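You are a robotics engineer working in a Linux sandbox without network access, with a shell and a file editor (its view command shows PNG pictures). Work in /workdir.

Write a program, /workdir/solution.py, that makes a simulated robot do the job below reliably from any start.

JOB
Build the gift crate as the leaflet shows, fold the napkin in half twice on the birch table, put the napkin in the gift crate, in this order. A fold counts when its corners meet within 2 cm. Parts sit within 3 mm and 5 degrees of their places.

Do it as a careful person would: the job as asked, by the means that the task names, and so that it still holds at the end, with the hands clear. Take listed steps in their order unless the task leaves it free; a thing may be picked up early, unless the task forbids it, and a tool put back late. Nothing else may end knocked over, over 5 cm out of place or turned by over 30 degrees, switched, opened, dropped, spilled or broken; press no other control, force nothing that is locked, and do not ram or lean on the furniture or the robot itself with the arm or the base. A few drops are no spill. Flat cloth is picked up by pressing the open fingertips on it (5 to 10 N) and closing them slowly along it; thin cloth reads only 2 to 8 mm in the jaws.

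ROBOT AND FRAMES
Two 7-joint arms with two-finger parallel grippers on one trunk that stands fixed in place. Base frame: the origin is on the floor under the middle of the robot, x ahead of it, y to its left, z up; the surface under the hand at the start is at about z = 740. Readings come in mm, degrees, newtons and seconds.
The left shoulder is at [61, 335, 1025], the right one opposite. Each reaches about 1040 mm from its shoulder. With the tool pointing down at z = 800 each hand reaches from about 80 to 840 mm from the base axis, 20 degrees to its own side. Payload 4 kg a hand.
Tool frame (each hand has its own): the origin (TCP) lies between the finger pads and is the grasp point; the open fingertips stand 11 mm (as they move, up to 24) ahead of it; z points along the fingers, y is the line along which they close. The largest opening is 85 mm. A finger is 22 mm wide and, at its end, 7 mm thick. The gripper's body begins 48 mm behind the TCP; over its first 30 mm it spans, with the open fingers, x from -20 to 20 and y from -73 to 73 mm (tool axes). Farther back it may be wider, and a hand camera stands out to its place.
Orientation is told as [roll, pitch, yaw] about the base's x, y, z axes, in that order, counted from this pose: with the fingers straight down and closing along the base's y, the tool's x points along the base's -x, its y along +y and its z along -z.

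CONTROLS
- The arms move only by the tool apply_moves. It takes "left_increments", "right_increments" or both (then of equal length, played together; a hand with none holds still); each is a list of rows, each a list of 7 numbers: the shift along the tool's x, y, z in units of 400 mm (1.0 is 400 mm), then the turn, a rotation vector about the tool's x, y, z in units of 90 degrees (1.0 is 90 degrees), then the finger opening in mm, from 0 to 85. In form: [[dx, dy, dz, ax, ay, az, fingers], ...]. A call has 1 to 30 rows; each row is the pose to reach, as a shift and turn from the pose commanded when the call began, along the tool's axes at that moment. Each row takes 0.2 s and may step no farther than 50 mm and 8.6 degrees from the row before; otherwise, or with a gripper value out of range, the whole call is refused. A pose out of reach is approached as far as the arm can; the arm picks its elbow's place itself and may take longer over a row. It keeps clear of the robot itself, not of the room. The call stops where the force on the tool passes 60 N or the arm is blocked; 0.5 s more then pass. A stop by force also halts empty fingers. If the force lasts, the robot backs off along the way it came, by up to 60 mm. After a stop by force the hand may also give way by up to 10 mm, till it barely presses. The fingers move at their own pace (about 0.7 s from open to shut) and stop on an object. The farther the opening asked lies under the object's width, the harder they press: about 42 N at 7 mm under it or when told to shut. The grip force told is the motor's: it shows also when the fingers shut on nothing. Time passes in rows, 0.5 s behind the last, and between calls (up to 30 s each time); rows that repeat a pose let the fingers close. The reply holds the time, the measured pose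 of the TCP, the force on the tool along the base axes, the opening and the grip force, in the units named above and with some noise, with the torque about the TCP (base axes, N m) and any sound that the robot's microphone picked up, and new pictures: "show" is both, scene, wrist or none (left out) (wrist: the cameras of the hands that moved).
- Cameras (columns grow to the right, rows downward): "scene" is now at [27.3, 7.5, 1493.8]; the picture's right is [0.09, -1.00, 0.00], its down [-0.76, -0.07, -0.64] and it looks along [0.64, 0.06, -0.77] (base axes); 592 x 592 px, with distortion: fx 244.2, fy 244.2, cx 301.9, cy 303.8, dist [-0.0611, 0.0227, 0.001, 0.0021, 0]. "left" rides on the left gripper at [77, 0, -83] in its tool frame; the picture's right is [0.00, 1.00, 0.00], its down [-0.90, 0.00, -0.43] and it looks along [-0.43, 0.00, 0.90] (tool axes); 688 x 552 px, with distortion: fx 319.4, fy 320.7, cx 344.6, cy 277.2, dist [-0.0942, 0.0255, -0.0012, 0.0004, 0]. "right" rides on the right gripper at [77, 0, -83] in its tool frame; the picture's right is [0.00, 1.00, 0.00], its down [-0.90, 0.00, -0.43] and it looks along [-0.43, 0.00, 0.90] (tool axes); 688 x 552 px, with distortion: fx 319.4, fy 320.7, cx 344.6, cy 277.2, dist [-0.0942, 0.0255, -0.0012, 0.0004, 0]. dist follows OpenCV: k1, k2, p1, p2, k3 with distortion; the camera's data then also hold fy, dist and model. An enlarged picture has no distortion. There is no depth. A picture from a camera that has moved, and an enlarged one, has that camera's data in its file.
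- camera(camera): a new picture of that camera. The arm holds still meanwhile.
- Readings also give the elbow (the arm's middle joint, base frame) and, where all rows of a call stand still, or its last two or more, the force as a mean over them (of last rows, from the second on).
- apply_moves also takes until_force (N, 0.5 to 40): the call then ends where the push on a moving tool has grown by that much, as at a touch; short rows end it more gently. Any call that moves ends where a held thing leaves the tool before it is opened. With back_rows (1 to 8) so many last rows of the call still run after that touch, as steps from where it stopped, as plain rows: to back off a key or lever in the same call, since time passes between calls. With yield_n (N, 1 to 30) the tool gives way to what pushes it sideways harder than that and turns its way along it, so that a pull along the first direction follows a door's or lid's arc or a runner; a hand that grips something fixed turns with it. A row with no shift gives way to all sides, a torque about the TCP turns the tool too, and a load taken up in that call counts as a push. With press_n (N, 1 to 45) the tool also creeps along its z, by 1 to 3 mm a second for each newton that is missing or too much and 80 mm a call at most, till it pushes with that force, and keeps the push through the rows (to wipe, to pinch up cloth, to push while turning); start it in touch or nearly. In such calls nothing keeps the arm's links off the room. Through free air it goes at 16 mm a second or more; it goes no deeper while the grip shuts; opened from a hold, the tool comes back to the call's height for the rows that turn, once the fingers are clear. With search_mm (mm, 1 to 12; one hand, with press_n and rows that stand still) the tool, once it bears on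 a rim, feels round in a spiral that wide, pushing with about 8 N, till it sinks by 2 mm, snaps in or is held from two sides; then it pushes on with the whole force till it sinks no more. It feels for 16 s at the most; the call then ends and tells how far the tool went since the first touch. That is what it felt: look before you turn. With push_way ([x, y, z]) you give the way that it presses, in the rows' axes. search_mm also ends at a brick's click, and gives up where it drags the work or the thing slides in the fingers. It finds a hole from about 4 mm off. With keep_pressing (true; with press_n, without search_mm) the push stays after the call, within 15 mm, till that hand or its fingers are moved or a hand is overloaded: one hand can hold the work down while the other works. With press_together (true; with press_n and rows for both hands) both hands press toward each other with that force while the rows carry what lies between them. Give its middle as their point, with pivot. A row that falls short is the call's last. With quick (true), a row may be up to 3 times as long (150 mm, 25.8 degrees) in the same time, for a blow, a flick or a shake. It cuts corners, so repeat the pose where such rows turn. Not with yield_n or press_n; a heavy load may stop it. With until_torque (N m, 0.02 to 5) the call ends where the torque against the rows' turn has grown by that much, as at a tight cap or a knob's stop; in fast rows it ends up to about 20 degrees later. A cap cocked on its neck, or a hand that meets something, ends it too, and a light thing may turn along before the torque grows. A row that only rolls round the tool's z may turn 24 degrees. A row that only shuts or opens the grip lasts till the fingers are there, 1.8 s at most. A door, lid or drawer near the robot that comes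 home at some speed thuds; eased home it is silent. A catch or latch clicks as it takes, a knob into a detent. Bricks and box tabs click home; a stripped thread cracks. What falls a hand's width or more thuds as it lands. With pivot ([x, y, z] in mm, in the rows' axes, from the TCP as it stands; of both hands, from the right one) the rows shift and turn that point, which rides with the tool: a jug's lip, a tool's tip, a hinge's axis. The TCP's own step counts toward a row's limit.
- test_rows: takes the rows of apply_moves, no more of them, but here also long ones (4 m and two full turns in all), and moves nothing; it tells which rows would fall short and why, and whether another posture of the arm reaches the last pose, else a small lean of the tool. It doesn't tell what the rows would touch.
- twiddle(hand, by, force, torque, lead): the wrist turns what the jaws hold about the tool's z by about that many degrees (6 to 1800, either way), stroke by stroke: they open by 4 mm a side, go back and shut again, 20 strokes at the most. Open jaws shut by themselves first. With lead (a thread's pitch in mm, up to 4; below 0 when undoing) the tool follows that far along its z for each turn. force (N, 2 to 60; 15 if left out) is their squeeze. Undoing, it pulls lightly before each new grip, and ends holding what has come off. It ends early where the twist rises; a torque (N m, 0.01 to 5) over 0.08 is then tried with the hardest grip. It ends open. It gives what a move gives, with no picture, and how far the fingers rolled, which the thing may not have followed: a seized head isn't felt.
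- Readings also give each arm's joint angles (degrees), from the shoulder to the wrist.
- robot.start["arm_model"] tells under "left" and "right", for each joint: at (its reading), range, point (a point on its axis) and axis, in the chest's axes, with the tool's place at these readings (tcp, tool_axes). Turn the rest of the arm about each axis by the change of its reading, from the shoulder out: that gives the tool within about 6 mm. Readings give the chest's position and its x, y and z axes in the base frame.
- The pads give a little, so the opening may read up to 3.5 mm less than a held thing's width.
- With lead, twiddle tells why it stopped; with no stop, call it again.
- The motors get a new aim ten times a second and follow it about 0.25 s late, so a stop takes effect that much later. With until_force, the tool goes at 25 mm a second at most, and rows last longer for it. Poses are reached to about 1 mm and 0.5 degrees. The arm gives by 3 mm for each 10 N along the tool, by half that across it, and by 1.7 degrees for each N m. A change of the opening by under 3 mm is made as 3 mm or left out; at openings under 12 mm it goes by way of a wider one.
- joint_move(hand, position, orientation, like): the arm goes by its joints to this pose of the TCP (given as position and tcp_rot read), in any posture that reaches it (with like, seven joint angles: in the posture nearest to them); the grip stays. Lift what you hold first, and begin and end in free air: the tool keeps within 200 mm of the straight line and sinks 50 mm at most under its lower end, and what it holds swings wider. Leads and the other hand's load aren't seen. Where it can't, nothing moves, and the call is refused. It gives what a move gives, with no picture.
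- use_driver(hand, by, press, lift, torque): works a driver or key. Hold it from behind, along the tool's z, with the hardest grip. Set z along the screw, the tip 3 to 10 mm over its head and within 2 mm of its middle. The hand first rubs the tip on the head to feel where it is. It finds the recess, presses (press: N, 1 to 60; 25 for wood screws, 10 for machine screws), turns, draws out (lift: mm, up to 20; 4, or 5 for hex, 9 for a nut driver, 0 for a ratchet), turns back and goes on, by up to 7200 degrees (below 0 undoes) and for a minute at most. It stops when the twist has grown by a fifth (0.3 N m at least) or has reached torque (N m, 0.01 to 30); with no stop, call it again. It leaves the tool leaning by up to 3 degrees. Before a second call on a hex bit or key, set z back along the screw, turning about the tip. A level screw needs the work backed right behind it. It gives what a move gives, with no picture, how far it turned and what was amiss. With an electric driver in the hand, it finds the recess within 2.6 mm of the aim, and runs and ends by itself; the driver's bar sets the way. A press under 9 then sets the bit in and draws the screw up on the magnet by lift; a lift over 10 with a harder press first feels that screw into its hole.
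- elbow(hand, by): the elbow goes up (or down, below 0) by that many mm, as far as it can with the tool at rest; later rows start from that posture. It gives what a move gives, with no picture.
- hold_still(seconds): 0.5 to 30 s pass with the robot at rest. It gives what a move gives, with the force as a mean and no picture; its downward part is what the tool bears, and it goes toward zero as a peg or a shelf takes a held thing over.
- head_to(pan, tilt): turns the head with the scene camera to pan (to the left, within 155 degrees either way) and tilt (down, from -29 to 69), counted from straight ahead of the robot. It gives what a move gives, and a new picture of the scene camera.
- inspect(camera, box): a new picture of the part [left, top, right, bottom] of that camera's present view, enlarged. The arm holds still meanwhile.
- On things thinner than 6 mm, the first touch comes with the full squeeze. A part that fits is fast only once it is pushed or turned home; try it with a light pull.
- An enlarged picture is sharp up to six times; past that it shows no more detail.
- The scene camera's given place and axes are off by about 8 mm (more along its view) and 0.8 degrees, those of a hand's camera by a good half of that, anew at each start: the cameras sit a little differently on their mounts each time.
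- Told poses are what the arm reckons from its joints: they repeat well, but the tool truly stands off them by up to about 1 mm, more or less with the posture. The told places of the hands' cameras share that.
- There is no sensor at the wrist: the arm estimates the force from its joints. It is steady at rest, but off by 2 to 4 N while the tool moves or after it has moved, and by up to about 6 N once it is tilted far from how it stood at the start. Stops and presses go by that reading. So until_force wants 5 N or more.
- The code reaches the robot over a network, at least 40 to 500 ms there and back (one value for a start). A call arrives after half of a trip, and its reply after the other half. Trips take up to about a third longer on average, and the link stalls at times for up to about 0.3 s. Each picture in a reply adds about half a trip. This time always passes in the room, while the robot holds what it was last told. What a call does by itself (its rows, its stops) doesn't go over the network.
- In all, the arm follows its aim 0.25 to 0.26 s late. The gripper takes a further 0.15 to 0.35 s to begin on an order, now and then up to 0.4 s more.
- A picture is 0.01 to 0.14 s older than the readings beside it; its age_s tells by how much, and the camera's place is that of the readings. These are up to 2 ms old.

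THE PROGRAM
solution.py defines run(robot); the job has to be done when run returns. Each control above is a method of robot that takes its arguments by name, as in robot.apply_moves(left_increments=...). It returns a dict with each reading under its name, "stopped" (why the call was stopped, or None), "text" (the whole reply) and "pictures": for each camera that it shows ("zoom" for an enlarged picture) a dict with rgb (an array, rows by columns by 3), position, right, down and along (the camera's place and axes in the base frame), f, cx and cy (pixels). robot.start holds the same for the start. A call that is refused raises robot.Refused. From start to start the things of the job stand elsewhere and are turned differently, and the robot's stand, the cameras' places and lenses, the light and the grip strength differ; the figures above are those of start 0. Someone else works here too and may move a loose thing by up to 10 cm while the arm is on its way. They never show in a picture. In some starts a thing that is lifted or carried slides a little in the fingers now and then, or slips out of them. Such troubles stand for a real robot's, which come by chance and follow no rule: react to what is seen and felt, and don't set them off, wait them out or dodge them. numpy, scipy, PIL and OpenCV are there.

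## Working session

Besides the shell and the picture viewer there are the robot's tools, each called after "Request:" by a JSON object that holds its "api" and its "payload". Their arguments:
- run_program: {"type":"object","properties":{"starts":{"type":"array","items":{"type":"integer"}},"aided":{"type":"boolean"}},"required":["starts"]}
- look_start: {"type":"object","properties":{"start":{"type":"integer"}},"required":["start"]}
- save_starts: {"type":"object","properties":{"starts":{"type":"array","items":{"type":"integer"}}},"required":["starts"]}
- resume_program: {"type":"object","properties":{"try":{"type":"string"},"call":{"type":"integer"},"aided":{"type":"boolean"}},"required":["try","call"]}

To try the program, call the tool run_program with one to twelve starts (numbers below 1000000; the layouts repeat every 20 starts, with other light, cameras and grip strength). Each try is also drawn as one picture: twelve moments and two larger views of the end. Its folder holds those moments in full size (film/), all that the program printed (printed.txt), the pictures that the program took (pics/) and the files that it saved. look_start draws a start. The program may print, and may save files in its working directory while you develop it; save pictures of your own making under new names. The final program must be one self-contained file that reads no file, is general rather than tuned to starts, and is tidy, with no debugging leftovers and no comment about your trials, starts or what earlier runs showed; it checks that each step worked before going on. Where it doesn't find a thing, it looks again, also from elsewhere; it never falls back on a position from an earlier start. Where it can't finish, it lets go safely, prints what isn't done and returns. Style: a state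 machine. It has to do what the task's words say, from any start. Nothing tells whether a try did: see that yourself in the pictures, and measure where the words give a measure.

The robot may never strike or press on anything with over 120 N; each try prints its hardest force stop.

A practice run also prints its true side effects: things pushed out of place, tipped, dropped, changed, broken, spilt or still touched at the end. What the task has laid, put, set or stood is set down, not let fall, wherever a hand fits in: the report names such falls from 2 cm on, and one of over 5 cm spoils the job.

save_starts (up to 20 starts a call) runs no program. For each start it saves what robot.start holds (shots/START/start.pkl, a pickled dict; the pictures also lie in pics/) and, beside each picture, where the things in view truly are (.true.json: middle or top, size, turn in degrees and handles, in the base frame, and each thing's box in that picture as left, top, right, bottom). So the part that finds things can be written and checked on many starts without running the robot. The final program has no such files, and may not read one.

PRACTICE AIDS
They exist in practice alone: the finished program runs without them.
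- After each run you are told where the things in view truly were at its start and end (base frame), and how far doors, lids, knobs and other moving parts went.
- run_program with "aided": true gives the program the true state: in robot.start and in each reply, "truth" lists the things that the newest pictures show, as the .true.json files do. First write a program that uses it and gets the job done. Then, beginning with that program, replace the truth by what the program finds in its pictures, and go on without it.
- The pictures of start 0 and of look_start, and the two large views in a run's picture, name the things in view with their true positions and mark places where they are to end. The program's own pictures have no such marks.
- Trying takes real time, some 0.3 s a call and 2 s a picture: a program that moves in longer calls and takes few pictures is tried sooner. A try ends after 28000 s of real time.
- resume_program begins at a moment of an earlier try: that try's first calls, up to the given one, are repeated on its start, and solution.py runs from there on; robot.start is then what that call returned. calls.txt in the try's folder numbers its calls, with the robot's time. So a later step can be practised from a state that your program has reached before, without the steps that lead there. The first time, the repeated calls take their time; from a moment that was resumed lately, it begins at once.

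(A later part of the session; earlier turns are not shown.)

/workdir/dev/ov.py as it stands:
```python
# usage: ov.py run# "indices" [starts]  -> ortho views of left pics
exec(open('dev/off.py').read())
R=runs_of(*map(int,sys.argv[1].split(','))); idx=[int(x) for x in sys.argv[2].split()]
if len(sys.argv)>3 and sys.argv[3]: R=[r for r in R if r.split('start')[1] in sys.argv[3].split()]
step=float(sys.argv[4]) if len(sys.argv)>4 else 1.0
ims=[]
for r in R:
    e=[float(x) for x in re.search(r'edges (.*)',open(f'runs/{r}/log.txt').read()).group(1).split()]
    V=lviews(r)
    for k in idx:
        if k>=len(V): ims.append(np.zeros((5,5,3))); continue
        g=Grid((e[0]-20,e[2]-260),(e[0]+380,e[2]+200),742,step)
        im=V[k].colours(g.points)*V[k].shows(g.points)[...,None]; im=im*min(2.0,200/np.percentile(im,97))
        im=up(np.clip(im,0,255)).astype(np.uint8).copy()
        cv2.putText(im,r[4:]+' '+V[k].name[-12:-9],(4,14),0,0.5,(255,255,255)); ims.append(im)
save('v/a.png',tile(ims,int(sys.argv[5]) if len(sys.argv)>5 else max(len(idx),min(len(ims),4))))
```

Request:
{"api": "run_program", "payload": {"starts": [102,123,104,105,107,109,111,132,114,117,138,121], "aided": true}}

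```text
start 102: the program ran to its end; ended at 523 s after 340 calls; force stops 0; side effects: none; picture: runs/084_start102/film.png
truly, at the start (base frame, mm): gift crate middle [412.0, -24.0, 770.0], turned -102.0 degrees; purple slat middle [248.0, -318.0, 752.0], turned -90.0 degrees; purple slat middle [284.0, -320.0, 752.0], turned -90.0 degrees; orange slat middle [461.0, -318.0, 752.0], turned -90.0 degrees; orange slat middle [673.0, -325.0, 744.0], turned 87.0 degrees; purple slat middle [319.0, -322.0, 752.0], turned -90.0 degrees; purple slat middle [355.0, -318.0, 752.0], turned -90.0 degrees; orange slat middle [532.0, -322.0, 752.0], turned -90.0 degrees; orange slat middle [568.0, -318.0, 752.0], turned -90.0 degrees; purple slat middle [390.0, -320.0, 752.0], turned -90.0 degrees; purple slat middle [426.0, -322.0, 752.0], turned -90.0 degrees; napkin middle [661.0, 436.0, 759.0], its own corners [[597.0, 538.0, 745.0], [570.0, 358.0, 756.0], [722.0, 331.0, 745.0], [754.0, 509.0, 745.0]], 30% lying open; birch table top [498.0, 100.0, 740.0], turned -90.0 degrees; gift crate top [412.0, -24.0, 751.0], turned -102.0 degrees; slat board middle [408.0, -320.0, 744.0], turned -90.0 degrees; crate leaflet middle [676.0, 55.0, 873.0], turned -90.0 degrees
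truly, at the end (base frame, mm): gift crate middle [412.0, -23.0, 770.0], turned -103.0 degrees; purple slat middle [310.0, 0.0, 791.0], turned -102.0 degrees; purple slat middle [513.0, -46.0, 791.0], turned -103.0 degrees; orange slat middle [435.0, 78.0, 764.0], turned 167.0 degrees; orange slat middle [390.0, -125.0, 782.0], turned -13.0 degrees; purple slat middle [311.0, 0.0, 773.0], turned -103.0 degrees; purple slat middle [514.0, -47.0, 773.0], turned -103.0 degrees; orange slat middle [389.0, -124.0, 764.0], turned 167.0 degrees; orange slat middle [435.0, 78.0, 782.0], turned 167.0 degrees; purple slat middle [513.0, -46.0, 755.0], turned -103.0 degrees; purple slat middle [310.0, -1.0, 755.0], turned -103.0 degrees; napkin middle [350.0, 359.0, 751.0], its own corners [[245.0, 415.0, 741.0], [239.0, 232.0, 741.0], [531.0, 328.0, 742.0], [449.0, 488.0, 741.0]], 53% lying open; birch table top [498.0, 100.0, 740.0], turned -90.0 degrees; gift crate top [412.0, -23.0, 751.0], turned -103.0 degrees; slat board middle [408.0, -320.0, 744.0], turned -90.0 degrees; crate leaflet middle [676.0, 55.0, 873.0], turned -90.0 degrees
Not finished: the corners lie too close together; 10 of 10 slats are in place.

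start 123: the program ran to its end; ended at 483 s after 326 calls; force stops 0; side effects: none; picture: runs/084_start123/film.png
truly, at the start (base frame, mm): gift crate middle [391.0, -134.0, 770.0], turned -84.0 degrees; purple slat middle [248.0, -418.0, 752.0], turned -90.0 degrees; purple slat middle [284.0, -420.0, 752.0], turned -90.0 degrees; orange slat middle [461.0, -418.0, 752.0], turned -90.0 degrees; orange slat middle [497.0, -420.0, 752.0], turned -90.0 degrees; purple slat middle [319.0, -422.0, 752.0], turned -90.0 degrees; purple slat middle [355.0, -418.0, 752.0], turned -90.0 degrees; orange slat middle [532.0, -422.0, 752.0], turned -90.0 degrees; orange slat middle [685.0, -449.0, 744.0], turned -71.0 degrees; purple slat middle [390.0, -420.0, 752.0], turned -90.0 degrees; purple slat middle [426.0, -422.0, 752.0], turned -90.0 degrees; napkin middle [671.0, 365.0, 759.0], its own corners [[601.0, 463.0, 745.0], [585.0, 281.0, 756.0], [739.0, 264.0, 745.0], [760.0, 444.0, 745.0]], 30% lying open; birch table top [498.0, 0.0, 740.0], turned -90.0 degrees; gift crate top [391.0, -134.0, 751.0], turned -84.0 degrees; crate leaflet middle [649.0, -48.0, 873.0], turned -90.0 degrees; slat board middle [408.0, -420.0, 744.0], turned -90.0 degrees
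truly, at the end (base frame, mm): gift crate middle [391.0, -133.0, 770.0], turned -84.0 degrees; purple slat middle [248.0, -418.0, 752.0], turned -90.0 degrees; purple slat middle [288.0, -144.0, 773.0], turned 96.0 degrees; orange slat middle [380.0, -30.0, 764.0], turned -174.0 degrees; orange slat middle [403.0, -236.0, 764.0], turned -174.0 degrees; purple slat middle [495.0, -121.0, 773.0], turned -84.0 degrees; purple slat middle [288.0, -145.0, 755.0], turned -84.0 degrees; orange slat middle [380.0, -30.0, 782.0], turned -174.0 degrees; orange slat middle [403.0, -236.0, 782.0], turned -174.0 degrees; purple slat middle [333.0, -140.0, 755.0], turned -84.0 degrees; purple slat middle [495.0, -122.0, 755.0], turned -84.0 degrees; napkin middle [671.0, 365.0, 759.0], its own corners [[601.0, 463.0, 745.0], [585.0, 281.0, 756.0], [739.0, 264.0, 745.0], [760.0, 444.0, 745.0]], 30% lying open; birch table top [498.0, 0.0, 740.0], turned -90.0 degrees; gift crate top [391.0, -133.0, 751.0], turned -84.0 degrees; crate leaflet middle [649.0, -48.0, 873.0], turned -90.0 degrees; napkin tray middle [672.0, 364.0, 748.0], turned -94.0 degrees
Not finished: choose_slat keeps failing; 8 of 10 slats are in place.

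start 104: the program ran to its end; ended at 728 s after 437 calls; force stops 0; side effects: none; picture: runs/084_start104/film.png
truly, at the start (base frame, mm): gift crate middle [381.0, -111.0, 770.0], turned -106.0 degrees; purple slat middle [248.0, -418.0, 752.0], turned -90.0 degrees; purple slat middle [284.0, -420.0, 752.0], turned -90.0 degrees; orange slat middle [461.0, -418.0, 752.0], turned -90.0 degrees; orange slat middle [497.0, -420.0, 752.0], turned -90.0 degrees; purple slat middle [319.0, -422.0, 752.0], turned -90.0 degrees; purple slat middle [355.0, -418.0, 752.0], turned -90.0 degrees; orange slat middle [532.0, -422.0, 752.0], turned -90.0 degrees; orange slat middle [673.0, -349.0, 749.0], turned -20.0 degrees; purple slat middle [390.0, -420.0, 752.0], turned -90.0 degrees; purple slat middle [426.0, -422.0, 752.0], turned -90.0 degrees; napkin middle [589.0, 286.0, 759.0], its own corners [[514.0, 380.0, 745.0], [508.0, 198.0, 756.0], [662.0, 189.0, 745.0], [674.0, 370.0, 745.0]], 30% lying open; birch table top [498.0, 0.0, 740.0], turned -90.0 degrees; gift crate top [381.0, -111.0, 751.0], turned -106.0 degrees; slat board middle [408.0, -420.0, 744.0], turned -90.0 degrees; crate leaflet middle [676.0, -49.0, 873.0], turned -89.0 degrees
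truly, at the end (base frame, mm): gift crate middle [382.0, -112.0, 770.0], turned -105.0 degrees; purple slat middle [282.0, -84.0, 791.0], turned -105.0 degrees; purple slat middle [482.0, -139.0, 791.0], turned 75.0 degrees; orange slat middle [355.0, -212.0, 764.0], turned 165.0 degrees; purple slat middle [282.0, -85.0, 773.0], turned -105.0 degrees; purple slat middle [482.0, -139.0, 773.0], turned -105.0 degrees; orange slat middle [355.0, -213.0, 782.0], turned 165.0 degrees; purple slat middle [482.0, -139.0, 755.0], turned -105.0 degrees; purple slat middle [282.0, -85.0, 755.0], turned -105.0 degrees; napkin middle [409.0, 240.0, 745.0], its own corners [[311.0, 177.0, 741.0], [330.0, 164.0, 741.0], [360.0, 155.0, 742.0], [352.0, 153.0, 741.0]], 27% lying open; napkin tray middle [591.0, 285.0, 748.0], turned -91.0 degrees; crate leaflet middle [676.0, -49.0, 873.0], turned -89.0 degrees
Not finished: stopped; 10 of 10 slats are in place.

start 105: the program ran to its end; ended at 699 s after 407 calls; force stops 1, the hardest at 64 N; side effects: none; picture: runs/084_start105/film.png
truly, at the start (base frame, mm): gift crate middle [404.0, -109.0, 770.0], turned -85.0 degrees; purple slat middle [240.0, -425.0, 752.0], turned -89.0 degrees; purple slat middle [276.0, -426.0, 752.0], turned -89.0 degrees; orange slat middle [453.0, -419.0, 752.0], turned -89.0 degrees; orange slat middle [514.0, -470.0, 752.0], turned -94.0 degrees; purple slat middle [312.0, -427.0, 752.0], turned -89.0 degrees; purple slat middle [347.0, -422.0, 752.0], turned -89.0 degrees; orange slat middle [696.0, -446.0, 744.0], turned -106.0 degrees; orange slat middle [560.0, -417.0, 752.0], turned -89.0 degrees; purple slat middle [382.0, -423.0, 752.0], turned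 -89.0 degrees; purple slat middle [418.0, -424.0, 752.0], turned -89.0 degrees; napkin middle [629.0, 319.0, 759.0], its own corners [[518.0, 365.0, 745.0], [600.0, 203.0, 756.0], [740.0, 269.0, 745.0], [662.0, 433.0, 745.0]], 30% lying open; birch table top [498.0, 0.0, 740.0], turned -90.0 degrees; gift crate top [404.0, -109.0, 751.0], turned -85.0 degrees; crate leaflet middle [654.0, -57.0, 873.0], turned -88.0 degrees; slat board middle [400.0, -423.0, 744.0], turned -89.0 degrees
truly, at the end (base frame, mm): gift crate middle [403.0, -110.0, 770.0], turned -85.0 degrees; purple slat middle [300.0, -120.0, 791.0], turned -85.0 degrees; purple slat middle [507.0, -101.0, 791.0], turned -85.0 degrees; orange slat middle [394.0, -7.0, 764.0], turned -175.0 degrees; orange slat middle [412.0, -214.0, 764.0], turned -175.0 degrees; purple slat middle [507.0, -101.0, 773.0], turned -85.0 degrees; purple slat middle [300.0, -120.0, 773.0], turned -85.0 degrees; orange slat middle [412.0, -213.0, 782.0], turned -175.0 degrees; orange slat middle [394.0, -6.0, 782.0], turned -175.0 degrees; purple slat middle [507.0, -101.0, 755.0], turned -85.0 degrees; purple slat middle [299.0, -119.0, 755.0], turned -85.0 degrees; napkin middle [398.0, 228.0, 744.0], its own corners [[318.0, 382.0, 743.0], [335.0, 77.0, 742.0], [320.0, 67.0, 741.0], [336.0, 387.0, 743.0]], 49% lying open; birch table top [498.0, 0.0, 740.0], turned -90.0 degrees; gift crate top [403.0, -110.0, 751.0], turned -85.0 degrees; crate leaflet middle [654.0, -57.0, 873.0], turned -88.0 degrees; napkin tray middle [631.0, 319.0, 748.0], turned -62.0 degrees
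Not finished: the half is untidy; 10 of 10 slats are in place.

start 107: the program ran to its end; ended at 553 s after 384 calls; force stops 0; side effects: none; picture: runs/084_start107/film.png
truly, at the start (base frame, mm): gift crate middle [413.0, -169.0, 770.0], turned -100.0 degrees; purple slat middle [248.0, -468.0, 752.0], turned -90.0 degrees; purple slat middle [284.0, -470.0, 752.0], turned -90.0 degrees; orange slat middle [461.0, -468.0, 752.0], turned -90.0 degrees; orange slat middle [497.0, -470.0, 752.0], turned -90.0 degrees; purple slat middle [324.0, -441.0, 752.0], turned 91.0 degrees; purple slat middle [355.0, -468.0, 752.0], turned -90.0 degrees; orange slat middle [698.0, -494.0, 744.0], turned 104.0 degrees; orange slat middle [541.0, -529.0, 752.0], turned 93.0 degrees; purple slat middle [390.0, -470.0, 752.0], turned -90.0 degrees; purple slat middle [426.0, -472.0, 752.0], turned -90.0 degrees; napkin middle [675.0, 279.0, 759.0], its own corners [[600.0, 372.0, 745.0], [594.0, 191.0, 756.0], [748.0, 181.0, 745.0], [759.0, 362.0, 745.0]], 30% lying open; birch table top [498.0, -50.0, 740.0], turned -90.0 degrees; gift crate top [413.0, -169.0, 751.0], turned -100.0 degrees; slat board middle [408.0, -470.0, 744.0], turned -90.0 degrees; crate leaflet middle [667.0, -97.0, 873.0], turned -91.0 degrees
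truly, at the end (base frame, mm): gift crate middle [413.0, -170.0, 770.0], turned -101.0 degrees; purple slat middle [310.0, -150.0, 791.0], turned -101.0 degrees; purple slat middle [514.0, -189.0, 791.0], turned -101.0 degrees; orange slat middle [432.0, -67.0, 764.0], turned 169.0 degrees; orange slat middle [393.0, -272.0, 764.0], turned 169.0 degrees; purple slat middle [311.0, -150.0, 773.0], turned 80.0 degrees; purple slat middle [515.0, -189.0, 773.0], turned -101.0 degrees; orange slat middle [393.0, -272.0, 782.0], turned -11.0 degrees; orange slat middle [432.0, -67.0, 782.0], turned -11.0 degrees; purple slat middle [515.0, -189.0, 755.0], turned -100.0 degrees; purple slat middle [310.0, -150.0, 755.0], turned -101.0 degrees; napkin middle [392.0, 268.0, 744.0], its own corners [[253.0, 428.0, 741.0], [247.0, 111.0, 741.0], [538.0, 122.0, 742.0], [510.0, 435.0, 741.0]], 86% lying open; birch table top [498.0, -50.0, 740.0], turned -90.0 degrees; gift crate top [413.0, -170.0, 751.0], turned -101.0 degrees; napkin tray middle [676.0, 278.0, 748.0], turned -91.0 degrees; crate leaflet middle [667.0, -97.0, 873.0], turned -91.0 degrees
Not finished: stopped; 10 of 10 slats are in place.

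start 109: the program ran to its end; ended at 579 s after 331 calls; force stops 0; side effects: gift napkin on the floor; picture: runs/084_start109/film.png
truly, at the start (base frame, mm): gift crate middle [464.0, -178.0, 770.0], turned -96.0 degrees; purple slat middle [292.0, -474.0, 752.0], turned -88.0 degrees; purple slat middle [327.0, -475.0, 752.0], turned -88.0 degrees; orange slat middle [505.0, -467.0, 752.0], turned -88.0 degrees; orange slat middle [540.0, -468.0, 752.0], turned -88.0 degrees; purple slat middle [363.0, -476.0, 752.0], turned -88.0 degrees; purple slat middle [398.0, -470.0, 752.0], turned -88.0 degrees; orange slat middle [576.0, -469.0, 752.0], turned -88.0 degrees; orange slat middle [743.0, -466.0, 744.0], turned -65.0 degrees; purple slat middle [434.0, -471.0, 752.0], turned -88.0 degrees; purple slat middle [469.0, -472.0, 752.0], turned -88.0 degrees; napkin middle [674.0, 353.0, 759.0], its own corners [[627.0, 463.0, 745.0], [572.0, 290.0, 756.0], [717.0, 239.0, 745.0], [778.0, 410.0, 745.0]], 30% lying open; birch table top [548.0, -50.0, 740.0], turned -90.0 degrees; gift crate top [464.0, -178.0, 751.0], turned -96.0 degrees; slat board middle [451.0, -471.0, 744.0], turned -88.0 degrees; crate leaflet middle [718.0, -94.0, 873.0], turned -90.0 degrees
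truly, at the end (base frame, mm): gift crate middle [464.0, -178.0, 770.0], turned -96.0 degrees; purple slat middle [567.0, -188.0, 791.0], turned -96.0 degrees; purple slat middle [360.0, -168.0, 791.0], turned -96.0 degrees; orange slat middle [475.0, -74.0, 764.0], turned 174.0 degrees; orange slat middle [453.0, -281.0, 764.0], turned 174.0 degrees; purple slat middle [361.0, -168.0, 773.0], turned -96.0 degrees; purple slat middle [567.0, -189.0, 773.0], turned -96.0 degrees; orange slat middle [474.0, -75.0, 782.0], turned 174.0 degrees; orange slat middle [453.0, -281.0, 782.0], turned 174.0 degrees; purple slat middle [568.0, -189.0, 755.0], turned -96.0 degrees; purple slat middle [361.0, -168.0, 755.0], turned -96.0 degrees; napkin middle [256.0, 278.0, 13.0], its own corners [[275.0, 149.0, 1.0], [303.0, 137.0, 1.0], [280.0, 429.0, 3.0], [275.0, 423.0, 1.0]], 28% lying open; birch table top [548.0, -50.0, 740.0], turned -90.0 degrees; gift crate top [464.0, -178.0, 751.0], turned -96.0 degrees; slat board middle [451.0, -471.0, 744.0], turned -88.0 degrees; crate leaflet middle [718.0, -94.0, 873.0], turned -90.0 degrees
Not finished: the corners lie too close together; 10 of 10 slats are in place.

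start 111: the program ran to its end; ended at 784 s after 440 calls; force stops 0; side effects: none; picture: runs/084_start111/film.png
truly, at the start (base frame, mm): gift crate middle [453.0, -188.0, 770.0], turned -94.0 degrees; purple slat middle [292.0, -409.0, 752.0], turned -93.0 degrees; purple slat middle [334.0, -470.0, 752.0], turned -90.0 degrees; orange slat middle [511.0, -468.0, 752.0], turned -90.0 degrees; orange slat middle [547.0, -470.0, 752.0], turned -90.0 degrees; purple slat middle [365.0, -517.0, 752.0], turned 89.0 degrees; purple slat middle [405.0, -468.0, 752.0], turned -90.0 degrees; orange slat middle [582.0, -472.0, 752.0], turned -90.0 degrees; orange slat middle [708.0, -471.0, 744.0], turned 117.0 degrees; purple slat middle [440.0, -470.0, 752.0], turned -90.0 degrees; purple slat middle [476.0, -472.0, 752.0], turned -90.0 degrees; napkin middle [658.0, 317.0, 759.0], its own corners [[584.0, 412.0, 745.0], [576.0, 230.0, 756.0], [730.0, 219.0, 745.0], [743.0, 400.0, 745.0]], 30% lying open; birch table top [548.0, -50.0, 740.0], turned -90.0 degrees; gift crate top [453.0, -188.0, 751.0], turned -94.0 degrees; slat board middle [458.0, -470.0, 744.0], turned -90.0 degrees; crate leaflet middle [698.0, -108.0, 873.0], turned -89.0 degrees
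truly, at the end (base frame, mm): gift crate middle [453.0, -189.0, 770.0], turned -94.0 degrees; purple slat middle [349.0, -181.0, 791.0], turned 86.0 degrees; purple slat middle [349.0, -182.0, 773.0], turned -94.0 degrees; orange slat middle [460.0, -85.0, 764.0], turned 176.0 degrees; orange slat middle [444.0, -292.0, 764.0], turned 176.0 degrees; purple slat middle [557.0, -197.0, 791.0], turned 86.0 degrees; purple slat middle [556.0, -197.0, 773.0], turned -94.0 degrees; orange slat middle [461.0, -85.0, 782.0], turned 176.0 degrees; orange slat middle [444.0, -293.0, 782.0], turned -4.0 degrees; purple slat middle [556.0, -197.0, 755.0], turned -95.0 degrees; purple slat middle [349.0, -181.0, 755.0], turned -94.0 degrees; napkin middle [464.0, -184.0, 757.0], its own corners [[355.0, -263.0, 753.0], [388.0, -205.0, 752.0], [390.0, -201.0, 752.0], [380.0, -265.0, 752.0]], 27% lying open; birch table top [548.0, -50.0, 740.0], turned -90.0 degrees; gift crate top [453.0, -189.0, 751.0], turned -94.0 degrees; crate leaflet middle [698.0, -108.0, 873.0], turned -89.0 degrees; slat board middle [458.0, -470.0, 744.0], turned -90.0 degrees
Not finished: stopped; 10 of 10 slats are in place.

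start 132: the program ran to its end; ended at 748 s after 450 calls; force stops 0; side effects: none; picture: runs/084_start132/film.png
truly, at the start (base frame, mm): gift crate middle [473.0, -202.0, 770.0], turned -87.0 degrees; purple slat middle [287.0, -407.0, 752.0], turned -96.0 degrees; purple slat middle [334.0, -470.0, 752.0], turned -90.0 degrees; orange slat middle [762.0, -470.0, 744.0], turned 105.0 degrees; orange slat middle [547.0, -470.0, 752.0], turned -90.0 degrees; purple slat middle [369.0, -472.0, 752.0], turned -90.0 degrees; purple slat middle [405.0, -468.0, 752.0], turned -90.0 degrees; orange slat middle [582.0, -472.0, 752.0], turned -90.0 degrees; orange slat middle [618.0, -468.0, 752.0], turned -90.0 degrees; purple slat middle [440.0, -470.0, 752.0], turned -90.0 degrees; purple slat middle [476.0, -472.0, 752.0], turned -90.0 degrees; napkin middle [662.0, 291.0, 759.0], its own corners [[573.0, 372.0, 745.0], [594.0, 192.0, 756.0], [748.0, 205.0, 745.0], [733.0, 386.0, 745.0]], 30% lying open; birch table top [548.0, -50.0, 740.0], turned -90.0 degrees; gift crate top [473.0, -202.0, 751.0], turned -87.0 degrees; slat board middle [458.0, -470.0, 744.0], turned -90.0 degrees; crate leaflet middle [723.0, -96.0, 873.0], turned -92.0 degrees
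truly, at the end (base frame, mm): gift crate middle [472.0, -203.0, 770.0], turned -88.0 degrees; purple slat middle [368.0, -208.0, 791.0], turned -88.0 degrees; purple slat middle [576.0, -198.0, 791.0], turned -88.0 degrees; orange slat middle [476.0, -306.0, 782.0], turned 3.0 degrees; orange slat middle [468.0, -98.0, 764.0], turned -177.0 degrees; purple slat middle [368.0, -207.0, 773.0], turned -88.0 degrees; purple slat middle [576.0, -198.0, 773.0], turned -88.0 degrees; orange slat middle [477.0, -306.0, 764.0], turned -177.0 degrees; orange slat middle [468.0, -98.0, 782.0], turned -178.0 degrees; purple slat middle [576.0, -198.0, 755.0], turned -88.0 degrees; purple slat middle [368.0, -207.0, 755.0], turned -88.0 degrees; napkin middle [450.0, 243.0, 744.0], its own corners [[367.0, 180.0, 741.0], [368.0, 166.0, 742.0], [376.0, 166.0, 741.0], [371.0, 174.0, 741.0]], 26% lying open; napkin tray middle [663.0, 290.0, 748.0], turned -83.0 degrees; crate leaflet middle [723.0, -96.0, 873.0], turned -92.0 degrees
Not finished: stopped; 10 of 10 slats are in place.

start 114: the program ran to its end; ended at 561 s after 321 calls; force stops 0; side effects: none; picture: runs/084_start114/film.png
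truly, at the start (base frame, mm): gift crate middle [502.0, -185.0, 770.0], turned -80.0 degrees; purple slat middle [348.0, -468.0, 752.0], turned -90.0 degrees; purple slat middle [384.0, -470.0, 752.0], turned -90.0 degrees; orange slat middle [561.0, -468.0, 752.0], turned -90.0 degrees; orange slat middle [597.0, -470.0, 752.0], turned -90.0 degrees; purple slat middle [419.0, -472.0, 752.0], turned -90.0 degrees; purple slat middle [455.0, -468.0, 752.0], turned -90.0 degrees; orange slat middle [733.0, -479.0, 744.0], turned -98.0 degrees; orange slat middle [668.0, -468.0, 752.0], turned -90.0 degrees; purple slat middle [490.0, -470.0, 752.0], turned -90.0 degrees; purple slat middle [526.0, -472.0, 752.0], turned -90.0 degrees; napkin middle [757.0, 267.0, 759.0], its own corners [[659.0, 336.0, 745.0], [704.0, 160.0, 756.0], [855.0, 194.0, 745.0], [815.0, 371.0, 745.0]], 30% lying open; birch table top [598.0, -50.0, 740.0], turned -90.0 degrees; gift crate top [502.0, -185.0, 751.0], turned -80.0 degrees; slat board middle [508.0, -470.0, 744.0], turned -90.0 degrees; crate leaflet middle [766.0, -105.0, 873.0], turned -91.0 degrees
truly, at the end (base frame, mm): gift crate middle [502.0, -186.0, 770.0], turned -81.0 degrees; purple slat middle [400.0, -202.0, 791.0], turned -81.0 degrees; purple slat middle [605.0, -169.0, 791.0], turned -81.0 degrees; orange slat middle [486.0, -84.0, 764.0], turned -171.0 degrees; orange slat middle [519.0, -288.0, 764.0], turned -171.0 degrees; purple slat middle [400.0, -203.0, 773.0], turned -81.0 degrees; purple slat middle [605.0, -169.0, 773.0], turned -81.0 degrees; orange slat middle [519.0, -289.0, 782.0], turned -171.0 degrees; orange slat middle [485.0, -84.0, 782.0], turned -170.0 degrees; purple slat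 middle [400.0, -203.0, 755.0], turned -81.0 degrees; purple slat middle [604.0, -169.0, 755.0], turned -81.0 degrees; napkin middle [439.0, 267.0, 749.0], its own corners [[423.0, 361.0, 742.0], [342.0, 169.0, 741.0], [604.0, 166.0, 741.0], [550.0, 354.0, 741.0]], 45% lying open; birch table top [598.0, -50.0, 740.0], turned -90.0 degrees; gift crate top [502.0, -186.0, 751.0], turned -81.0 degrees; slat board middle [508.0, -470.0, 744.0], turned -90.0 degrees; crate leaflet middle [766.0, -105.0, 873.0], turned -91.0 degrees
Not finished: the corners lie too close together; 10 of 10 slats are in place.

start 117: the program ran to its end; ended at 811 s after 439 calls; force stops 0; side effects: none; picture: runs/084_start117/film.png
truly, at the start (base frame, mm): gift crate middle [406.0, -103.0, 770.0], turned -93.0 degrees; purple slat middle [252.0, -412.0, 752.0], turned -90.0 degrees; purple slat middle [287.0, -414.0, 752.0], turned -90.0 degrees; orange slat middle [465.0, -413.0, 752.0], turned -90.0 degrees; orange slat middle [500.0, -415.0, 752.0], turned -90.0 degrees; purple slat middle [323.0, -416.0, 752.0], turned -90.0 degrees; purple slat middle [358.0, -412.0, 752.0], turned -90.0 degrees; orange slat middle [536.0, -417.0, 752.0], turned -90.0 degrees; orange slat middle [571.0, -413.0, 752.0], turned -90.0 degrees; purple slat middle [394.0, -414.0, 752.0], turned -90.0 degrees; purple slat middle [429.0, -417.0, 752.0], turned -90.0 degrees; napkin middle [630.0, 402.0, 759.0], its own corners [[590.0, 515.0, 745.0], [524.0, 346.0, 756.0], [666.0, 286.0, 745.0], [737.0, 453.0, 745.0]], 30% lying open; birch table top [498.0, 0.0, 740.0], turned -90.0 degrees; gift crate top [406.0, -103.0, 751.0], turned -93.0 degrees; slat board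 middle [412.0, -414.0, 744.0], turned -90.0 degrees; crate leaflet middle [646.0, -44.0, 873.0], turned -89.0 degrees
truly, at the end (base frame, mm): gift crate middle [407.0, -103.0, 770.0], turned -94.0 degrees; purple slat middle [303.0, -97.0, 791.0], turned -94.0 degrees; purple slat middle [511.0, -109.0, 791.0], turned 87.0 degrees; orange slat middle [413.0, 1.0, 764.0], turned 176.0 degrees; orange slat middle [400.0, -206.0, 764.0], turned 176.0 degrees; purple slat middle [303.0, -96.0, 773.0], turned -94.0 degrees; purple slat middle [511.0, -109.0, 773.0], turned -94.0 degrees; orange slat middle [413.0, 1.0, 782.0], turned 176.0 degrees; orange slat middle [401.0, -206.0, 782.0], turned 176.0 degrees; purple slat middle [511.0, -110.0, 755.0], turned -94.0 degrees; purple slat middle [303.0, -97.0, 755.0], turned -94.0 degrees; napkin middle [398.0, -109.0, 757.0], its own corners [[305.0, -194.0, 759.0], [359.0, -191.0, 752.0], [321.0, -151.0, 752.0], [310.0, -191.0, 752.0]], 27% lying open; birch table top [498.0, 0.0, 740.0], turned -90.0 degrees; gift crate top [407.0, -103.0, 751.0], turned -94.0 degrees; crate leaflet middle [646.0, -44.0, 873.0], turned -89.0 degrees; slat board middle [412.0, -414.0, 744.0], turned -90.0 degrees
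Not finished: stopped; 10 of 10 slats are in place.

start 138: the program ran to its end; ended at 718 s after 423 calls; force stops 0; side effects: none; picture: runs/084_start138/film.png
truly, at the start (base frame, mm): gift crate middle [508.0, -194.0, 770.0], turned -94.0 degrees; purple slat middle [347.0, -391.0, 752.0], turned 92.0 degrees; purple slat middle [384.0, -470.0, 752.0], turned -90.0 degrees; orange slat middle [561.0, -468.0, 752.0], turned -90.0 degrees; orange slat middle [597.0, -470.0, 752.0], turned -90.0 degrees; purple slat middle [419.0, -472.0, 752.0], turned -90.0 degrees; purple slat middle [455.0, -468.0, 752.0], turned -90.0 degrees; orange slat middle [632.0, -472.0, 752.0], turned -90.0 degrees; orange slat middle [668.0, -468.0, 752.0], turned -90.0 degrees; purple slat middle [490.0, -470.0, 752.0], turned -90.0 degrees; purple slat middle [526.0, -472.0, 752.0], turned -90.0 degrees; napkin middle [756.0, 280.0, 759.0], its own corners [[660.0, 352.0, 745.0], [700.0, 174.0, 756.0], [851.0, 204.0, 745.0], [817.0, 382.0, 745.0]], 30% lying open; birch table top [598.0, -50.0, 740.0], turned -90.0 degrees; gift crate top [508.0, -194.0, 751.0], turned -94.0 degrees; slat board middle [508.0, -470.0, 744.0], turned -90.0 degrees; crate leaflet middle [766.0, -102.0, 873.0], turned -94.0 degrees
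truly, at the end (base frame, mm): gift crate middle [510.0, -194.0, 770.0], turned -94.0 degrees; purple slat middle [406.0, -187.0, 791.0], turned 86.0 degrees; purple slat middle [613.0, -202.0, 791.0], turned -94.0 degrees; orange slat middle [517.0, -91.0, 764.0], turned 176.0 degrees; orange slat middle [502.0, -298.0, 764.0], turned 176.0 degrees; purple slat middle [406.0, -187.0, 773.0], turned -94.0 degrees; purple slat middle [614.0, -201.0, 773.0], turned -94.0 degrees; orange slat middle [517.0, -90.0, 782.0], turned 176.0 degrees; orange slat middle [503.0, -297.0, 782.0], turned 176.0 degrees; purple slat middle [406.0, -187.0, 755.0], turned -94.0 degrees; purple slat middle [614.0, -202.0, 755.0], turned -94.0 degrees; napkin middle [530.0, -200.0, 756.0], its own corners [[443.0, -283.0, 752.0], [455.0, -264.0, 752.0], [441.0, -244.0, 756.0], [439.0, -261.0, 756.0]], 26% lying open; birch table top [598.0, -50.0, 740.0], turned -90.0 degrees; gift crate top [510.0, -194.0, 751.0], turned -94.0 degrees; crate leaflet middle [766.0, -102.0, 873.0], turned -94.0 degrees; slat board middle [508.0, -470.0, 744.0], turned -90.0 degrees
The crate is built and the folded napkin lies in it.

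start 121: the program ran to its end; ended at 741 s after 435 calls; force stops 0; side effects: none; picture: runs/084_start121/film.png
truly, at the start (base frame, mm): gift crate middle [400.0, -20.0, 770.0], turned -73.0 degrees; purple slat middle [218.0, -189.0, 744.0], turned -89.0 degrees; purple slat middle [284.0, -320.0, 752.0], turned -90.0 degrees; orange slat middle [461.0, -318.0, 752.0], turned -90.0 degrees; orange slat middle [497.0, -320.0, 752.0], turned -90.0 degrees; purple slat middle [319.0, -322.0, 752.0], turned -90.0 degrees; purple slat middle [355.0, -318.0, 752.0], turned -90.0 degrees; orange slat middle [636.0, -317.0, 744.0], turned -90.0 degrees; orange slat middle [568.0, -318.0, 752.0], turned -90.0 degrees; purple slat middle [390.0, -320.0, 752.0], turned -90.0 degrees; purple slat middle [426.0, -322.0, 752.0], turned -90.0 degrees; napkin middle [614.0, 462.0, 759.0], its own corners [[556.0, 567.0, 745.0], [519.0, 389.0, 756.0], [669.0, 353.0, 745.0], [712.0, 530.0, 745.0]], 30% lying open; birch table top [498.0, 100.0, 740.0], turned -90.0 degrees; gift crate top [400.0, -20.0, 751.0], turned -73.0 degrees; crate leaflet middle [669.0, 36.0, 873.0], turned -91.0 degrees; slat board middle [408.0, -320.0, 744.0], turned -90.0 degrees
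truly, at the end (base frame, mm): gift crate middle [401.0, -20.0, 770.0], turned -73.0 degrees; purple slat middle [500.0, 11.0, 791.0], turned -73.0 degrees; purple slat middle [302.0, -51.0, 791.0], turned -73.0 degrees; orange slat middle [370.0, 80.0, 764.0], turned -163.0 degrees; orange slat middle [432.0, -119.0, 764.0], turned -163.0 degrees; purple slat middle [302.0, -50.0, 773.0], turned -73.0 degrees; purple slat middle [501.0, 11.0, 773.0], turned -73.0 degrees; orange slat middle [432.0, -119.0, 782.0], turned -163.0 degrees; orange slat middle [370.0, 80.0, 782.0], turned -163.0 degrees; purple slat middle [500.0, 10.0, 755.0], turned -73.0 degrees; purple slat middle [302.0, -51.0, 755.0], turned -73.0 degrees; napkin middle [393.0, 328.0, 744.0], its own corners [[306.0, 263.0, 741.0], [318.0, 247.0, 742.0], [323.0, 248.0, 741.0], [311.0, 259.0, 741.0]], 27% lying open; birch table top [498.0, 100.0, 740.0], turned -90.0 degrees; gift crate top [401.0, -20.0, 751.0], turned -73.0 degrees; crate leaflet middle [669.0, 36.0, 873.0], turned -91.0 degrees; napkin tray middle [615.0, 461.0, 748.0], turned -101.0 degrees
Not finished: the napkin is out of reach; 10 of 10 slats are in place.
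```

```bash
cd /workdir; for d in runs/084_*; do echo "## $d $(grep -c '^- ' $d/log.txt) $(grep '^== 10' $d/log.txt | cut -d' ' -f9)"; grep -E "^(survey|TROUB|INTER|int|END)" $d/log.txt | grep -v "^survey [5-7][0-9][0-9][0-9][0-9] " | sed 's/T\[.*\]//' | cut -c1-150; done
```

```text
## runs/084_start102 81 440.6
survey 46787 2 (1, 2) [365. 353. 741.] 18 269 196  d03=217 d12=307 all=331
TROUBLE the corners lie too close together
## runs/084_start104 87 451.8
survey 40528 31 (4, 8) [413. 219. 743.] -1 138 294  d03=29 d12=14 all=326
survey 21472 11 (4, 3) [419. 236. 745.] -1 141 153  d03=48 d12=31 all=54
INTERRUPTED an arm fell short t=724.3 right p=[374.7 304.8 776.4] rot=[-2.4, 6.8, 171.8] F=[-0.4, -45.7, -1.8] w=54.5 q=[76, 69, 32, 43, -26, 69, -64]
int []
int []
TROUBLE stopped
## runs/084_start105 90 499.8
INTERRUPTED stopped in row 14 (right hand): the force on the tool passed its limit at 64 N (the readings are from after the stop); the commanded pose 
survey 84902 60 (8, 8) [334. 329. 742.] 0 292 298  d03=318 d12=314 all=430
survey 91557 64 (8, 8) [352. 314. 742.] -1 302 310  d03=314 d12=313 all=447
survey 46258 18 (3, 7) [387. 222. 743.] 3 157 313  d03=19 d12=18 all=320
TROUBLE the half is untidy
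## runs/084_start107 82 389.7
survey 85421 64 (8, 8) [402. 255. 743.] 1 294 296  d03=314 d12=318 all=446
INTERRUPTED stopped in row 5 (right hand): the held thing left the tool; the commanded pose is now the measured one t=548.4 right p=[396.8 115.4 805.2
int ['stopped in row 5 (right hand): the held thing left the tool; the commanded pose is now the measured one']
int ['stopped in row 5 (right hand): the held thing left the tool; the commanded pose is now the measured one']
TROUBLE stopped
## runs/084_start109 76 465.2
survey 49207 0 (0, 2) [421. 283. 742.] 26 283 205  d03=169 d12=308 all=330
survey 1 0 (0, 0) [ 223. -179.  742.] 0 120 120  d03=274 d12=293 all=293
TROUBLE the corners lie too close together
## runs/084_start111 84 441.4
survey 89001 64 (8, 8) [414. 249. 743.] 1 302 301  d03=313 d12=316 all=448
survey 45207 32 (4, 8) [455. 230. 744.] -1 156 304  d03=5 d12=6 all=318
survey 22839 16 (4, 4) [451. 242. 746.] -1 145 152  d03=4 d12=10 all=31
INTERRUPTED the arm fell short t=775.5 right p=[ 400.5 -247.6 1020.5] rot=[-0.3, -0.3, -90.1] F=[-0.5, -0.2, 0.3] w=60.4 q=[47, 8, 38, 104, -5, 70, 83
int ['left hand out of reach, approached as far as the arm can: row 8 (row 8: the arm would meet the other arm; short by 6.0 mm and 9.0 degrees)']
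int []
TROUBLE stopped
## runs/084_start114 79 474.8
survey 42472 0 (0, 3) [448. 253. 742.] 7 239 189  d03=127 d12=262 all=278
TROUBLE the corners lie too close together
## runs/084_start117 87 459.2
survey 86704 62 (8, 8) [363. 291. 742.] 1 301 300  d03=247 d12=318 all=447
survey 44894 32 (4, 8) [405. 227. 743.] -2 156 301  d03=9 d12=7 all=319
survey 21650 16 (4, 4) [410. 238. 745.] -1 144 149  d03=13 d12=8 all=14
INTERRUPTED the arm fell short t=798.9 right p=[ 399.9 -162.5 1019.8] rot=[0.3, -0.1, -90.1] F=[-0.2, -0.4, -0.2] w=60.5 q=[21, 12, -6, 98, 2, 70, 62]
int ['left hand out of reach, approached as far as the arm can: row 4 (row 4: the arm would meet the other arm; short by 5.0 mm and 7.0 degrees)']
int []
TROUBLE stopped
## runs/084_start121 91 478.7
survey 89613 62 (8, 8) [358. 337. 742.] 1 305 304  d03=253 d12=318 all=446
survey 47044 32 (4, 8) [401. 317. 743.] -1 158 309  d03=10 d12=7 all=324
survey 24294 16 (4, 4) [396. 323. 745.] -1 162 152  d03=6 d12=5 all=23
TROUBLE the napkin is out of reach
## runs/084_start123 89 
INTERRUPTED stopped in row 5 (right hand): the held thing left the tool; the commanded pose is now the measured one t=110.5 right p=[ 295.3 -123.9  85
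TROUBLE choose_slat keeps failing
## runs/084_start132 91 473.2
survey 86665 64 (8, 8) [409. 241. 743.] 0 297 298  d03=312 d12=318 all=448
survey 43617 32 (4, 8) [456. 227. 744.] -2 154 298  d03=4 d12=7 all=317
survey 21289 16 (4, 4) [456. 235. 746.] -2 141 151  d03=7 d12=8 all=17
INTERRUPTED an arm fell short t=744.7 right p=[416.2 293.2 819. ] rot=[-2.0, 8.7, 171.1] F=[-4.8, -19.3, 2.6] w=54.0 q=[69, 67, 20, 37, -11, 73, -67] 
int []
int []
TROUBLE stopped
## runs/084_start138 83 403.5
survey 89642 63 (8, 8) [491. 250. 742.] 0 306 303  d03=262 d12=316 all=444
survey 45839 32 (4, 8) [506. 227. 743.] -2 157 306  d03=4 d12=7 all=322
survey 22731 16 (4, 4) [508. 238. 745.] -1 147 159  d03=29 d12=15 all=29
END  d03=23 d12=25 all=39
```

```bash
cd /workdir; for s in 111 117 121 132 138; do echo "## $s"; sed -n '/FOLDED 1/,$p' runs/084_start$s/log.txt | grep -E "^(survey|half|pinch|carried|IN|END)" | grep -v "carried.*[0-9]\] $" | sed 's/array//g; s/  */ /g; s/\.0\b//g; s/, /,/g; s/\. *\([], ]\)/\1/g; s/[()]//g; s/,74[0-4]\]/]/g; s/\],\[/|/g; s/\[\[/[/g; s/\]\]/]/g' | cut -c1-170; done
```

```text
## 111
survey 45207 32 4,8 [455 230 744] -1 156 304 T[379,395|371,78|377,77|377,391] d03=5 d12=6 all=318
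half crease [528.99 233.48 743.92] upper [381.49 235.44 743.92] lower [371.8 235.65 743.92]
pinch at [518,233.7|381.5,235.4]
pinch [2.3,8.2] T[386,374|378,103|383,103|385,371] d03=3 d12=5 all=271
carried [452 235 912 -2 138] [2.3,4.3] T[381,238,777|377,223,777|390,232,773|378,236,777] d03=4 d12=16 all=16
survey 22839 16 4,4 [451 242 746] -1 145 152 T[358,195|369,166|376,173|361,192] d03=4 d12=10 all=31
pinch at [508.8,297.7|411.1,318.8]
pinch [3.3,6.9] T[357,202|376,170|377,177|360,199] d03=4 d12=7 all=37
carried [442 208 916 -14 97] [3.3,3.6] T[369,227,776|408,188,778|414,188,779|381,229,787] d03=16 d12=6 all=60
carried [ 316 -178 957 86 97] [2.6,3.6] T[306,-265,827|340,-218,823|340,-211,823|300,-244,836] d03=24 d12=7 all=64
IN T[355,-263,753|388,-205,752|390,-201,752|380,-265,752] d03=25 d12=4 all=71 [ 451.01 -188.38 751.92]
INTERRUPTED the arm fell short t=775.5 right p=[ 400.5 -247.6 1020.5] rot=[-0.3,-0.3,-90.1] F=[-0.5,-0.2,0.3] w=60.4 q=[47,8,38,104,-5,70,83] stop=None
## 117
survey 44894 32 4,8 [405 227 743] -2 156 301 T[328,397,747|319,79|326,78|326,390] d03=9 d12=7 all=319
half crease [478.74 230.23 742.77] upper [329.49 234.44 742.77] lower [321.7 234.69 742.77]
pinch at [467.7,230.6|329.5,234.4]
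pinch [2.4,3.2] T[328,372,746|319,108|325,106|329,367] d03=7 d12=6 all=266
carried [400 234 912 -3 139] [2.4,3.2] T[330,234,769|330,227,775|338,229,772|333,233,766] d03=4 d12=9 all=11
survey 21650 16 4,4 [410 238 745] -1 144 149 T[319,175|323,165|331,167|327,165] d03=13 d12=8 all=14
pinch at [464.7,295.4|364.9,300]
pinch [5.6,4] T[317,179|324,169|329,171|326,169] d03=13 d12=5 all=14
carried [410 195 914 -3 97] [2.9,3.5] T[321,185,767|325,155,808|325,160,812|324,183,769] d03=4 d12=6 all=52
carried [271 -94 956 86 97] [2.9,3.5] T[275,-189,814|281,-177,849|278,-162,830|281,-181,814] d03=10 d12=24 all=37
IN T[305,-194,759|359,-191,752|321,-151,752|310,-191,752] d03=9 d12=55 all=55 [ 405.73 -102.38 750.77]
INTERRUPTED the arm fell short t=798.9 right p=[ 399.9 -162.5 1019.8] rot=[0.3,-0.1,-90.1] F=[-0.2,-0.4,-0.2] w=60.5 q=[21,12,-6,98,2,70,62] stop=None
## 121
survey 47044 32 4,8 [401 317 743] -1 158 309 T[324,485,745|318,166|323,161|322,476] d03=10 d12=7 all=324
half crease [475.97 320.29 743.05] upper [326.12 323.78 743.05] lower [316.52 324.01 743.05]
pinch at [465,320.6|326.1,323.8]
pinch [2.6,3.5] T[325,462,745|318,196|324,192|324,454] d03=9 d12=7 all=270
carried [397 323 912 -3 140] [2.6,3.2] T[330,323,770|331,316,774|343,322,766|327,320,770] d03=4 d12=16 all=17
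survey 24294 16 4,4 [396 323 745] -1 162 152 T[306,263|318,247|323,248|311,259] d03=6 d12=5 all=23
pinch at [457.7,383.2|340,385.1]
## 132
survey 43617 32 4,8 [456 227 744] -2 154 298 T[379,395|370,78|377,79|377,392] d03=4 d12=7 all=317
half crease [529.07 229.65 743.73] upper [383.18 232.85 743.73] lower [373.6 233.16 743.73]
pinch at [518.1,230|383.2,232.8]
pinch [2.8,3.6] T[382,369|374,104|380,105|383,367] d03=3 d12=6 all=265
carried [453 232 911 -2 136] [2.8,3.2] T[379,239,773|377,224,775|384,226,771|381,239,772] d03=2 d12=8 all=16
survey 21289 16 4,4 [456 235 746] -2 141 151 T[367,180|368,166|376,166|371,174] d03=7 d12=8 all=17
pinch at [510.9,290|414.2,299.8]
INTERRUPTED an arm fell short t=744.7 right p=[416.2 293.2 819] rot=[-2,8.7,171.1] F=[-4.8,-19.3,2.6] w=54 q=[69,67,20,37,-11,73,-67] stop=None
## 138
survey 45839 32 4,8 [506 227 743] -2 157 306 T[429,394|422,77|427,72|428,390] d03=4 d12=7 all=322
half crease [579.92 231.05 743.18] upper [431.44 234.35 743.18] lower [421.76 234.62 743.18]
pinch at [568.9,231.3|431.4,234.4]
pinch [8.6,3.5] T[431,370|420,108|425,102|431,366] d03=4 d12=8 all=268
carried [502 234 912 -3 138] [2.7,3.1] T[433,231,772|431,230,773|444,235,760|448,236,761] d03=19 d12=19 all=22
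survey 22731 16 4,4 [508 238 745] -1 147 159 T[423,180|421,170|432,160|446,162] d03=29 d12=15 all=29
pinch at [565.2,298|463.6,301.7]
pinch [8.2,3.1] T[427,172|426,166|438,153|451,156] d03=29 d12=18 all=29
carried [512 198 914 -3 99] [7.4,3.1] T[430,189,784|435,189,790|452,194,775|450,195,776] d03=22 d12=23 all=24
carried [ 374 -186 956 86 99] [3.1,3.1] T[376,-271,833|379,-258,837|373,-241,823|372,-248,823] d03=25 d12=23 all=32
IN T[443,-283,752|455,-264,752|441,-244,756|439,-261,756] d03=23 d12=25 all=39 [ 508.94 -195.18 751.18]
END T[443,-283,752|455,-264,752|441,-244,756|439,-261,756] d03=23 d12=25 all=39
```

```bash
cd /workdir; for s in 102 114 109 105 104; do echo "## $s"; sed -n '/^edges/,$p' runs/084_start$s/log.txt | grep -E "^(tray|snatch|survey|dragged|INTER|hands|pinch at)" | head -9| sed 's/array//g; s/  */ /g; s/\.0\b//g; s/, /,/g; s/\. *\([], ]\)/\1/g; s/[()]//g; s/,74[0-4]\]/]/g; s/\],\[/|/g; s/\[\[/[/g; s/\]\]/]/g' | cut -c1-150; done; grep -H "^tray" runs/084*/log.txt | cut -c10-17,26-140; rm -f v/a.png; python3 dev/ov.py 84 "8" "" 1.3 4
```

```text
## 102
tray [661.72 439.45 754.77] -9 0.4839970997401646 cloth [ 4.85 -6.09 6] 1.8451136416261873 22683
snatch 2.3
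survey 46787 2 1,2 [365 353 741] 18 269 196 T[245,415|239,232|531,328|449,488] d03=217 d12=307 all=331
## 114
tray [766.37 273.29 756.29] 15 0.5933613056228275 cloth [ -1.41 -10.02 6] 2.263706319443333 26688
snatch 2.5
survey 42472 0 0,3 [448 253 742] 7 239 189 T[423,361|342,169|604,166|550,354] d03=127 d12=262 all=278
## 109
tray [678.4 360.31 755.67] -16.5 0.6011101603507996 cloth [ 1.4 -9.34 6] 0.6369343921235693 25097
snatch 2.4
survey 49207 0 0,2 [421 283 742] 26 283 205 T[300,367|294,151|581,261,751|452,441] d03=169 d12=308 all=330
hands gap 106.51124093834258
dragged [275,402|277,120]
survey 1 0 0,0 [ 223 -179 742] 0 120 120 T[275,149,1|303,137,1|280,429,3|275,423,1] d03=274 d12=293 all=293
## 105
tray [633.88 314.75 755.68] 30 0.6261509401457648 cloth [ 0.6 -4.77 6] 0.5121827281652855 24780
snatch 2.4
survey 59652 22 5,6 [359 306 742] -3 284 227 T[343,397|197,220|502,205|502,435] d03=163 d12=305 all=373
hands gap 19.869069232920708
dragged [215,450|216,170]
survey 84902 60 8,8 [334 329 742] 0 292 298 T[186,491,732|186,175,736|499,204|503,466] d03=318 d12=314 all=430
hands gap 68.94194412508094
dragged [486,452|486,169]
survey 91557 64 8,8 [352 314 742] -1 302 310 T[194,475|191,170|504,153|508,471] d03=314 d12=313 all=447
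## 104
tray [589.42 287.38 755.68] -3 0.4926091534750805 cloth [ 5.99 -0.13 6] 1.470087425159144 22260
snatch 2.6
survey 51372 9 3,3 [375 291 742] -5 271 210 T[316,413|209,205|504,185,761|505,391] d03=190 d12=296 all=350
hands gap 8.117187989850109
dragged [231,451|231,168]
survey 73409 52 7,8 [326 319 742] 11 256 297 T[218,460|193,157,704|476,196|408,501] d03=194 d12=288 all=407
hands gap 87.95295211516071
dragged [475,452|474,169]
survey 79039 56 7,8 [354 304 742] 0 283 296 T[225,462|185,160,718|491,157|478,473] d03=253 d12=307 all=429
start102:tray [661.72 439.45 754.77] -9.0 0.4839970997401646 cloth [ 4.85 -6.09  6.  ] 1.8451136416261873 22683.0
start104:tray [589.42 287.38 755.68] -3.0 0.4926091534750805 cloth [ 5.99 -0.13  6.  ] 1.470087425159144 22260.0
start105:tray [633.88 314.75 755.68] 30.0 0.6261509401457648 cloth [ 0.6  -4.77  6.  ] 0.5121827281652855 24780.0
start107:tray [676.02 278.37 756.75] -3.0 0.446887857573373 cloth [ 5.   -3.24  6.  ] 1.7785500940187262 20843.0
start109:tray [678.4  360.31 755.67] -16.5 0.6011101603507996 cloth [ 1.4  -9.34  6.  ] 0.6369343921235693 25097.0
start111:tray [660.07 315.32 756.92] -1.5 0.7562140124184746 cloth [ 3.66 -4.8   6.  ] 1.5598532573016632 23408.0
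start114:tray [766.37 273.29 756.29] 15.0 0.5933613056228275 cloth [ -1.41 -10.02   6.  ] 2.263706319443333 26688.0
start117:tray [631.76 399.55 755.77] -21.0 0.7054141231945583 cloth [ 4.86 -3.19  6.  ] 1.980246435540053 23069.0
start121:tray [616.64 459.49 756.05] -12.0 0.7600114345550537 cloth [ 3.6 -4.   6. ] 3.120542665266907 23988.0
start132:tray [663.48 290.1  756.73] 7.5 0.5495372414588935 cloth [ 5.1  -4.58  6.  ] 2.4577870660402485 22548.0
start138:tray [759.16 279.47 756.18] 13.5 0.7660562685557777 cloth [ 3.3  -4.81  6.  ] 2.986210131388855 23523.0Traceback (most recent call last):
  File "/workdir/dev/ov.py", line 8, in <module>
    e=[float(x) for x in re.search(r'edges (.*)',open(f'runs/{r}/log.txt').read()).group(1).split()]
                         ^^^^^^^^^^^^^^^^^^^^^^^^^^^^^^^^^^^^^^^^^^^^^^^^^^^^^^^^^^^^^^^
AttributeError: 'NoneType' object has no attribute 'group'
```

View /workdir/v/a.png

```text
The path /workdir/v/a.png does not exist. Please provide a valid path.
```

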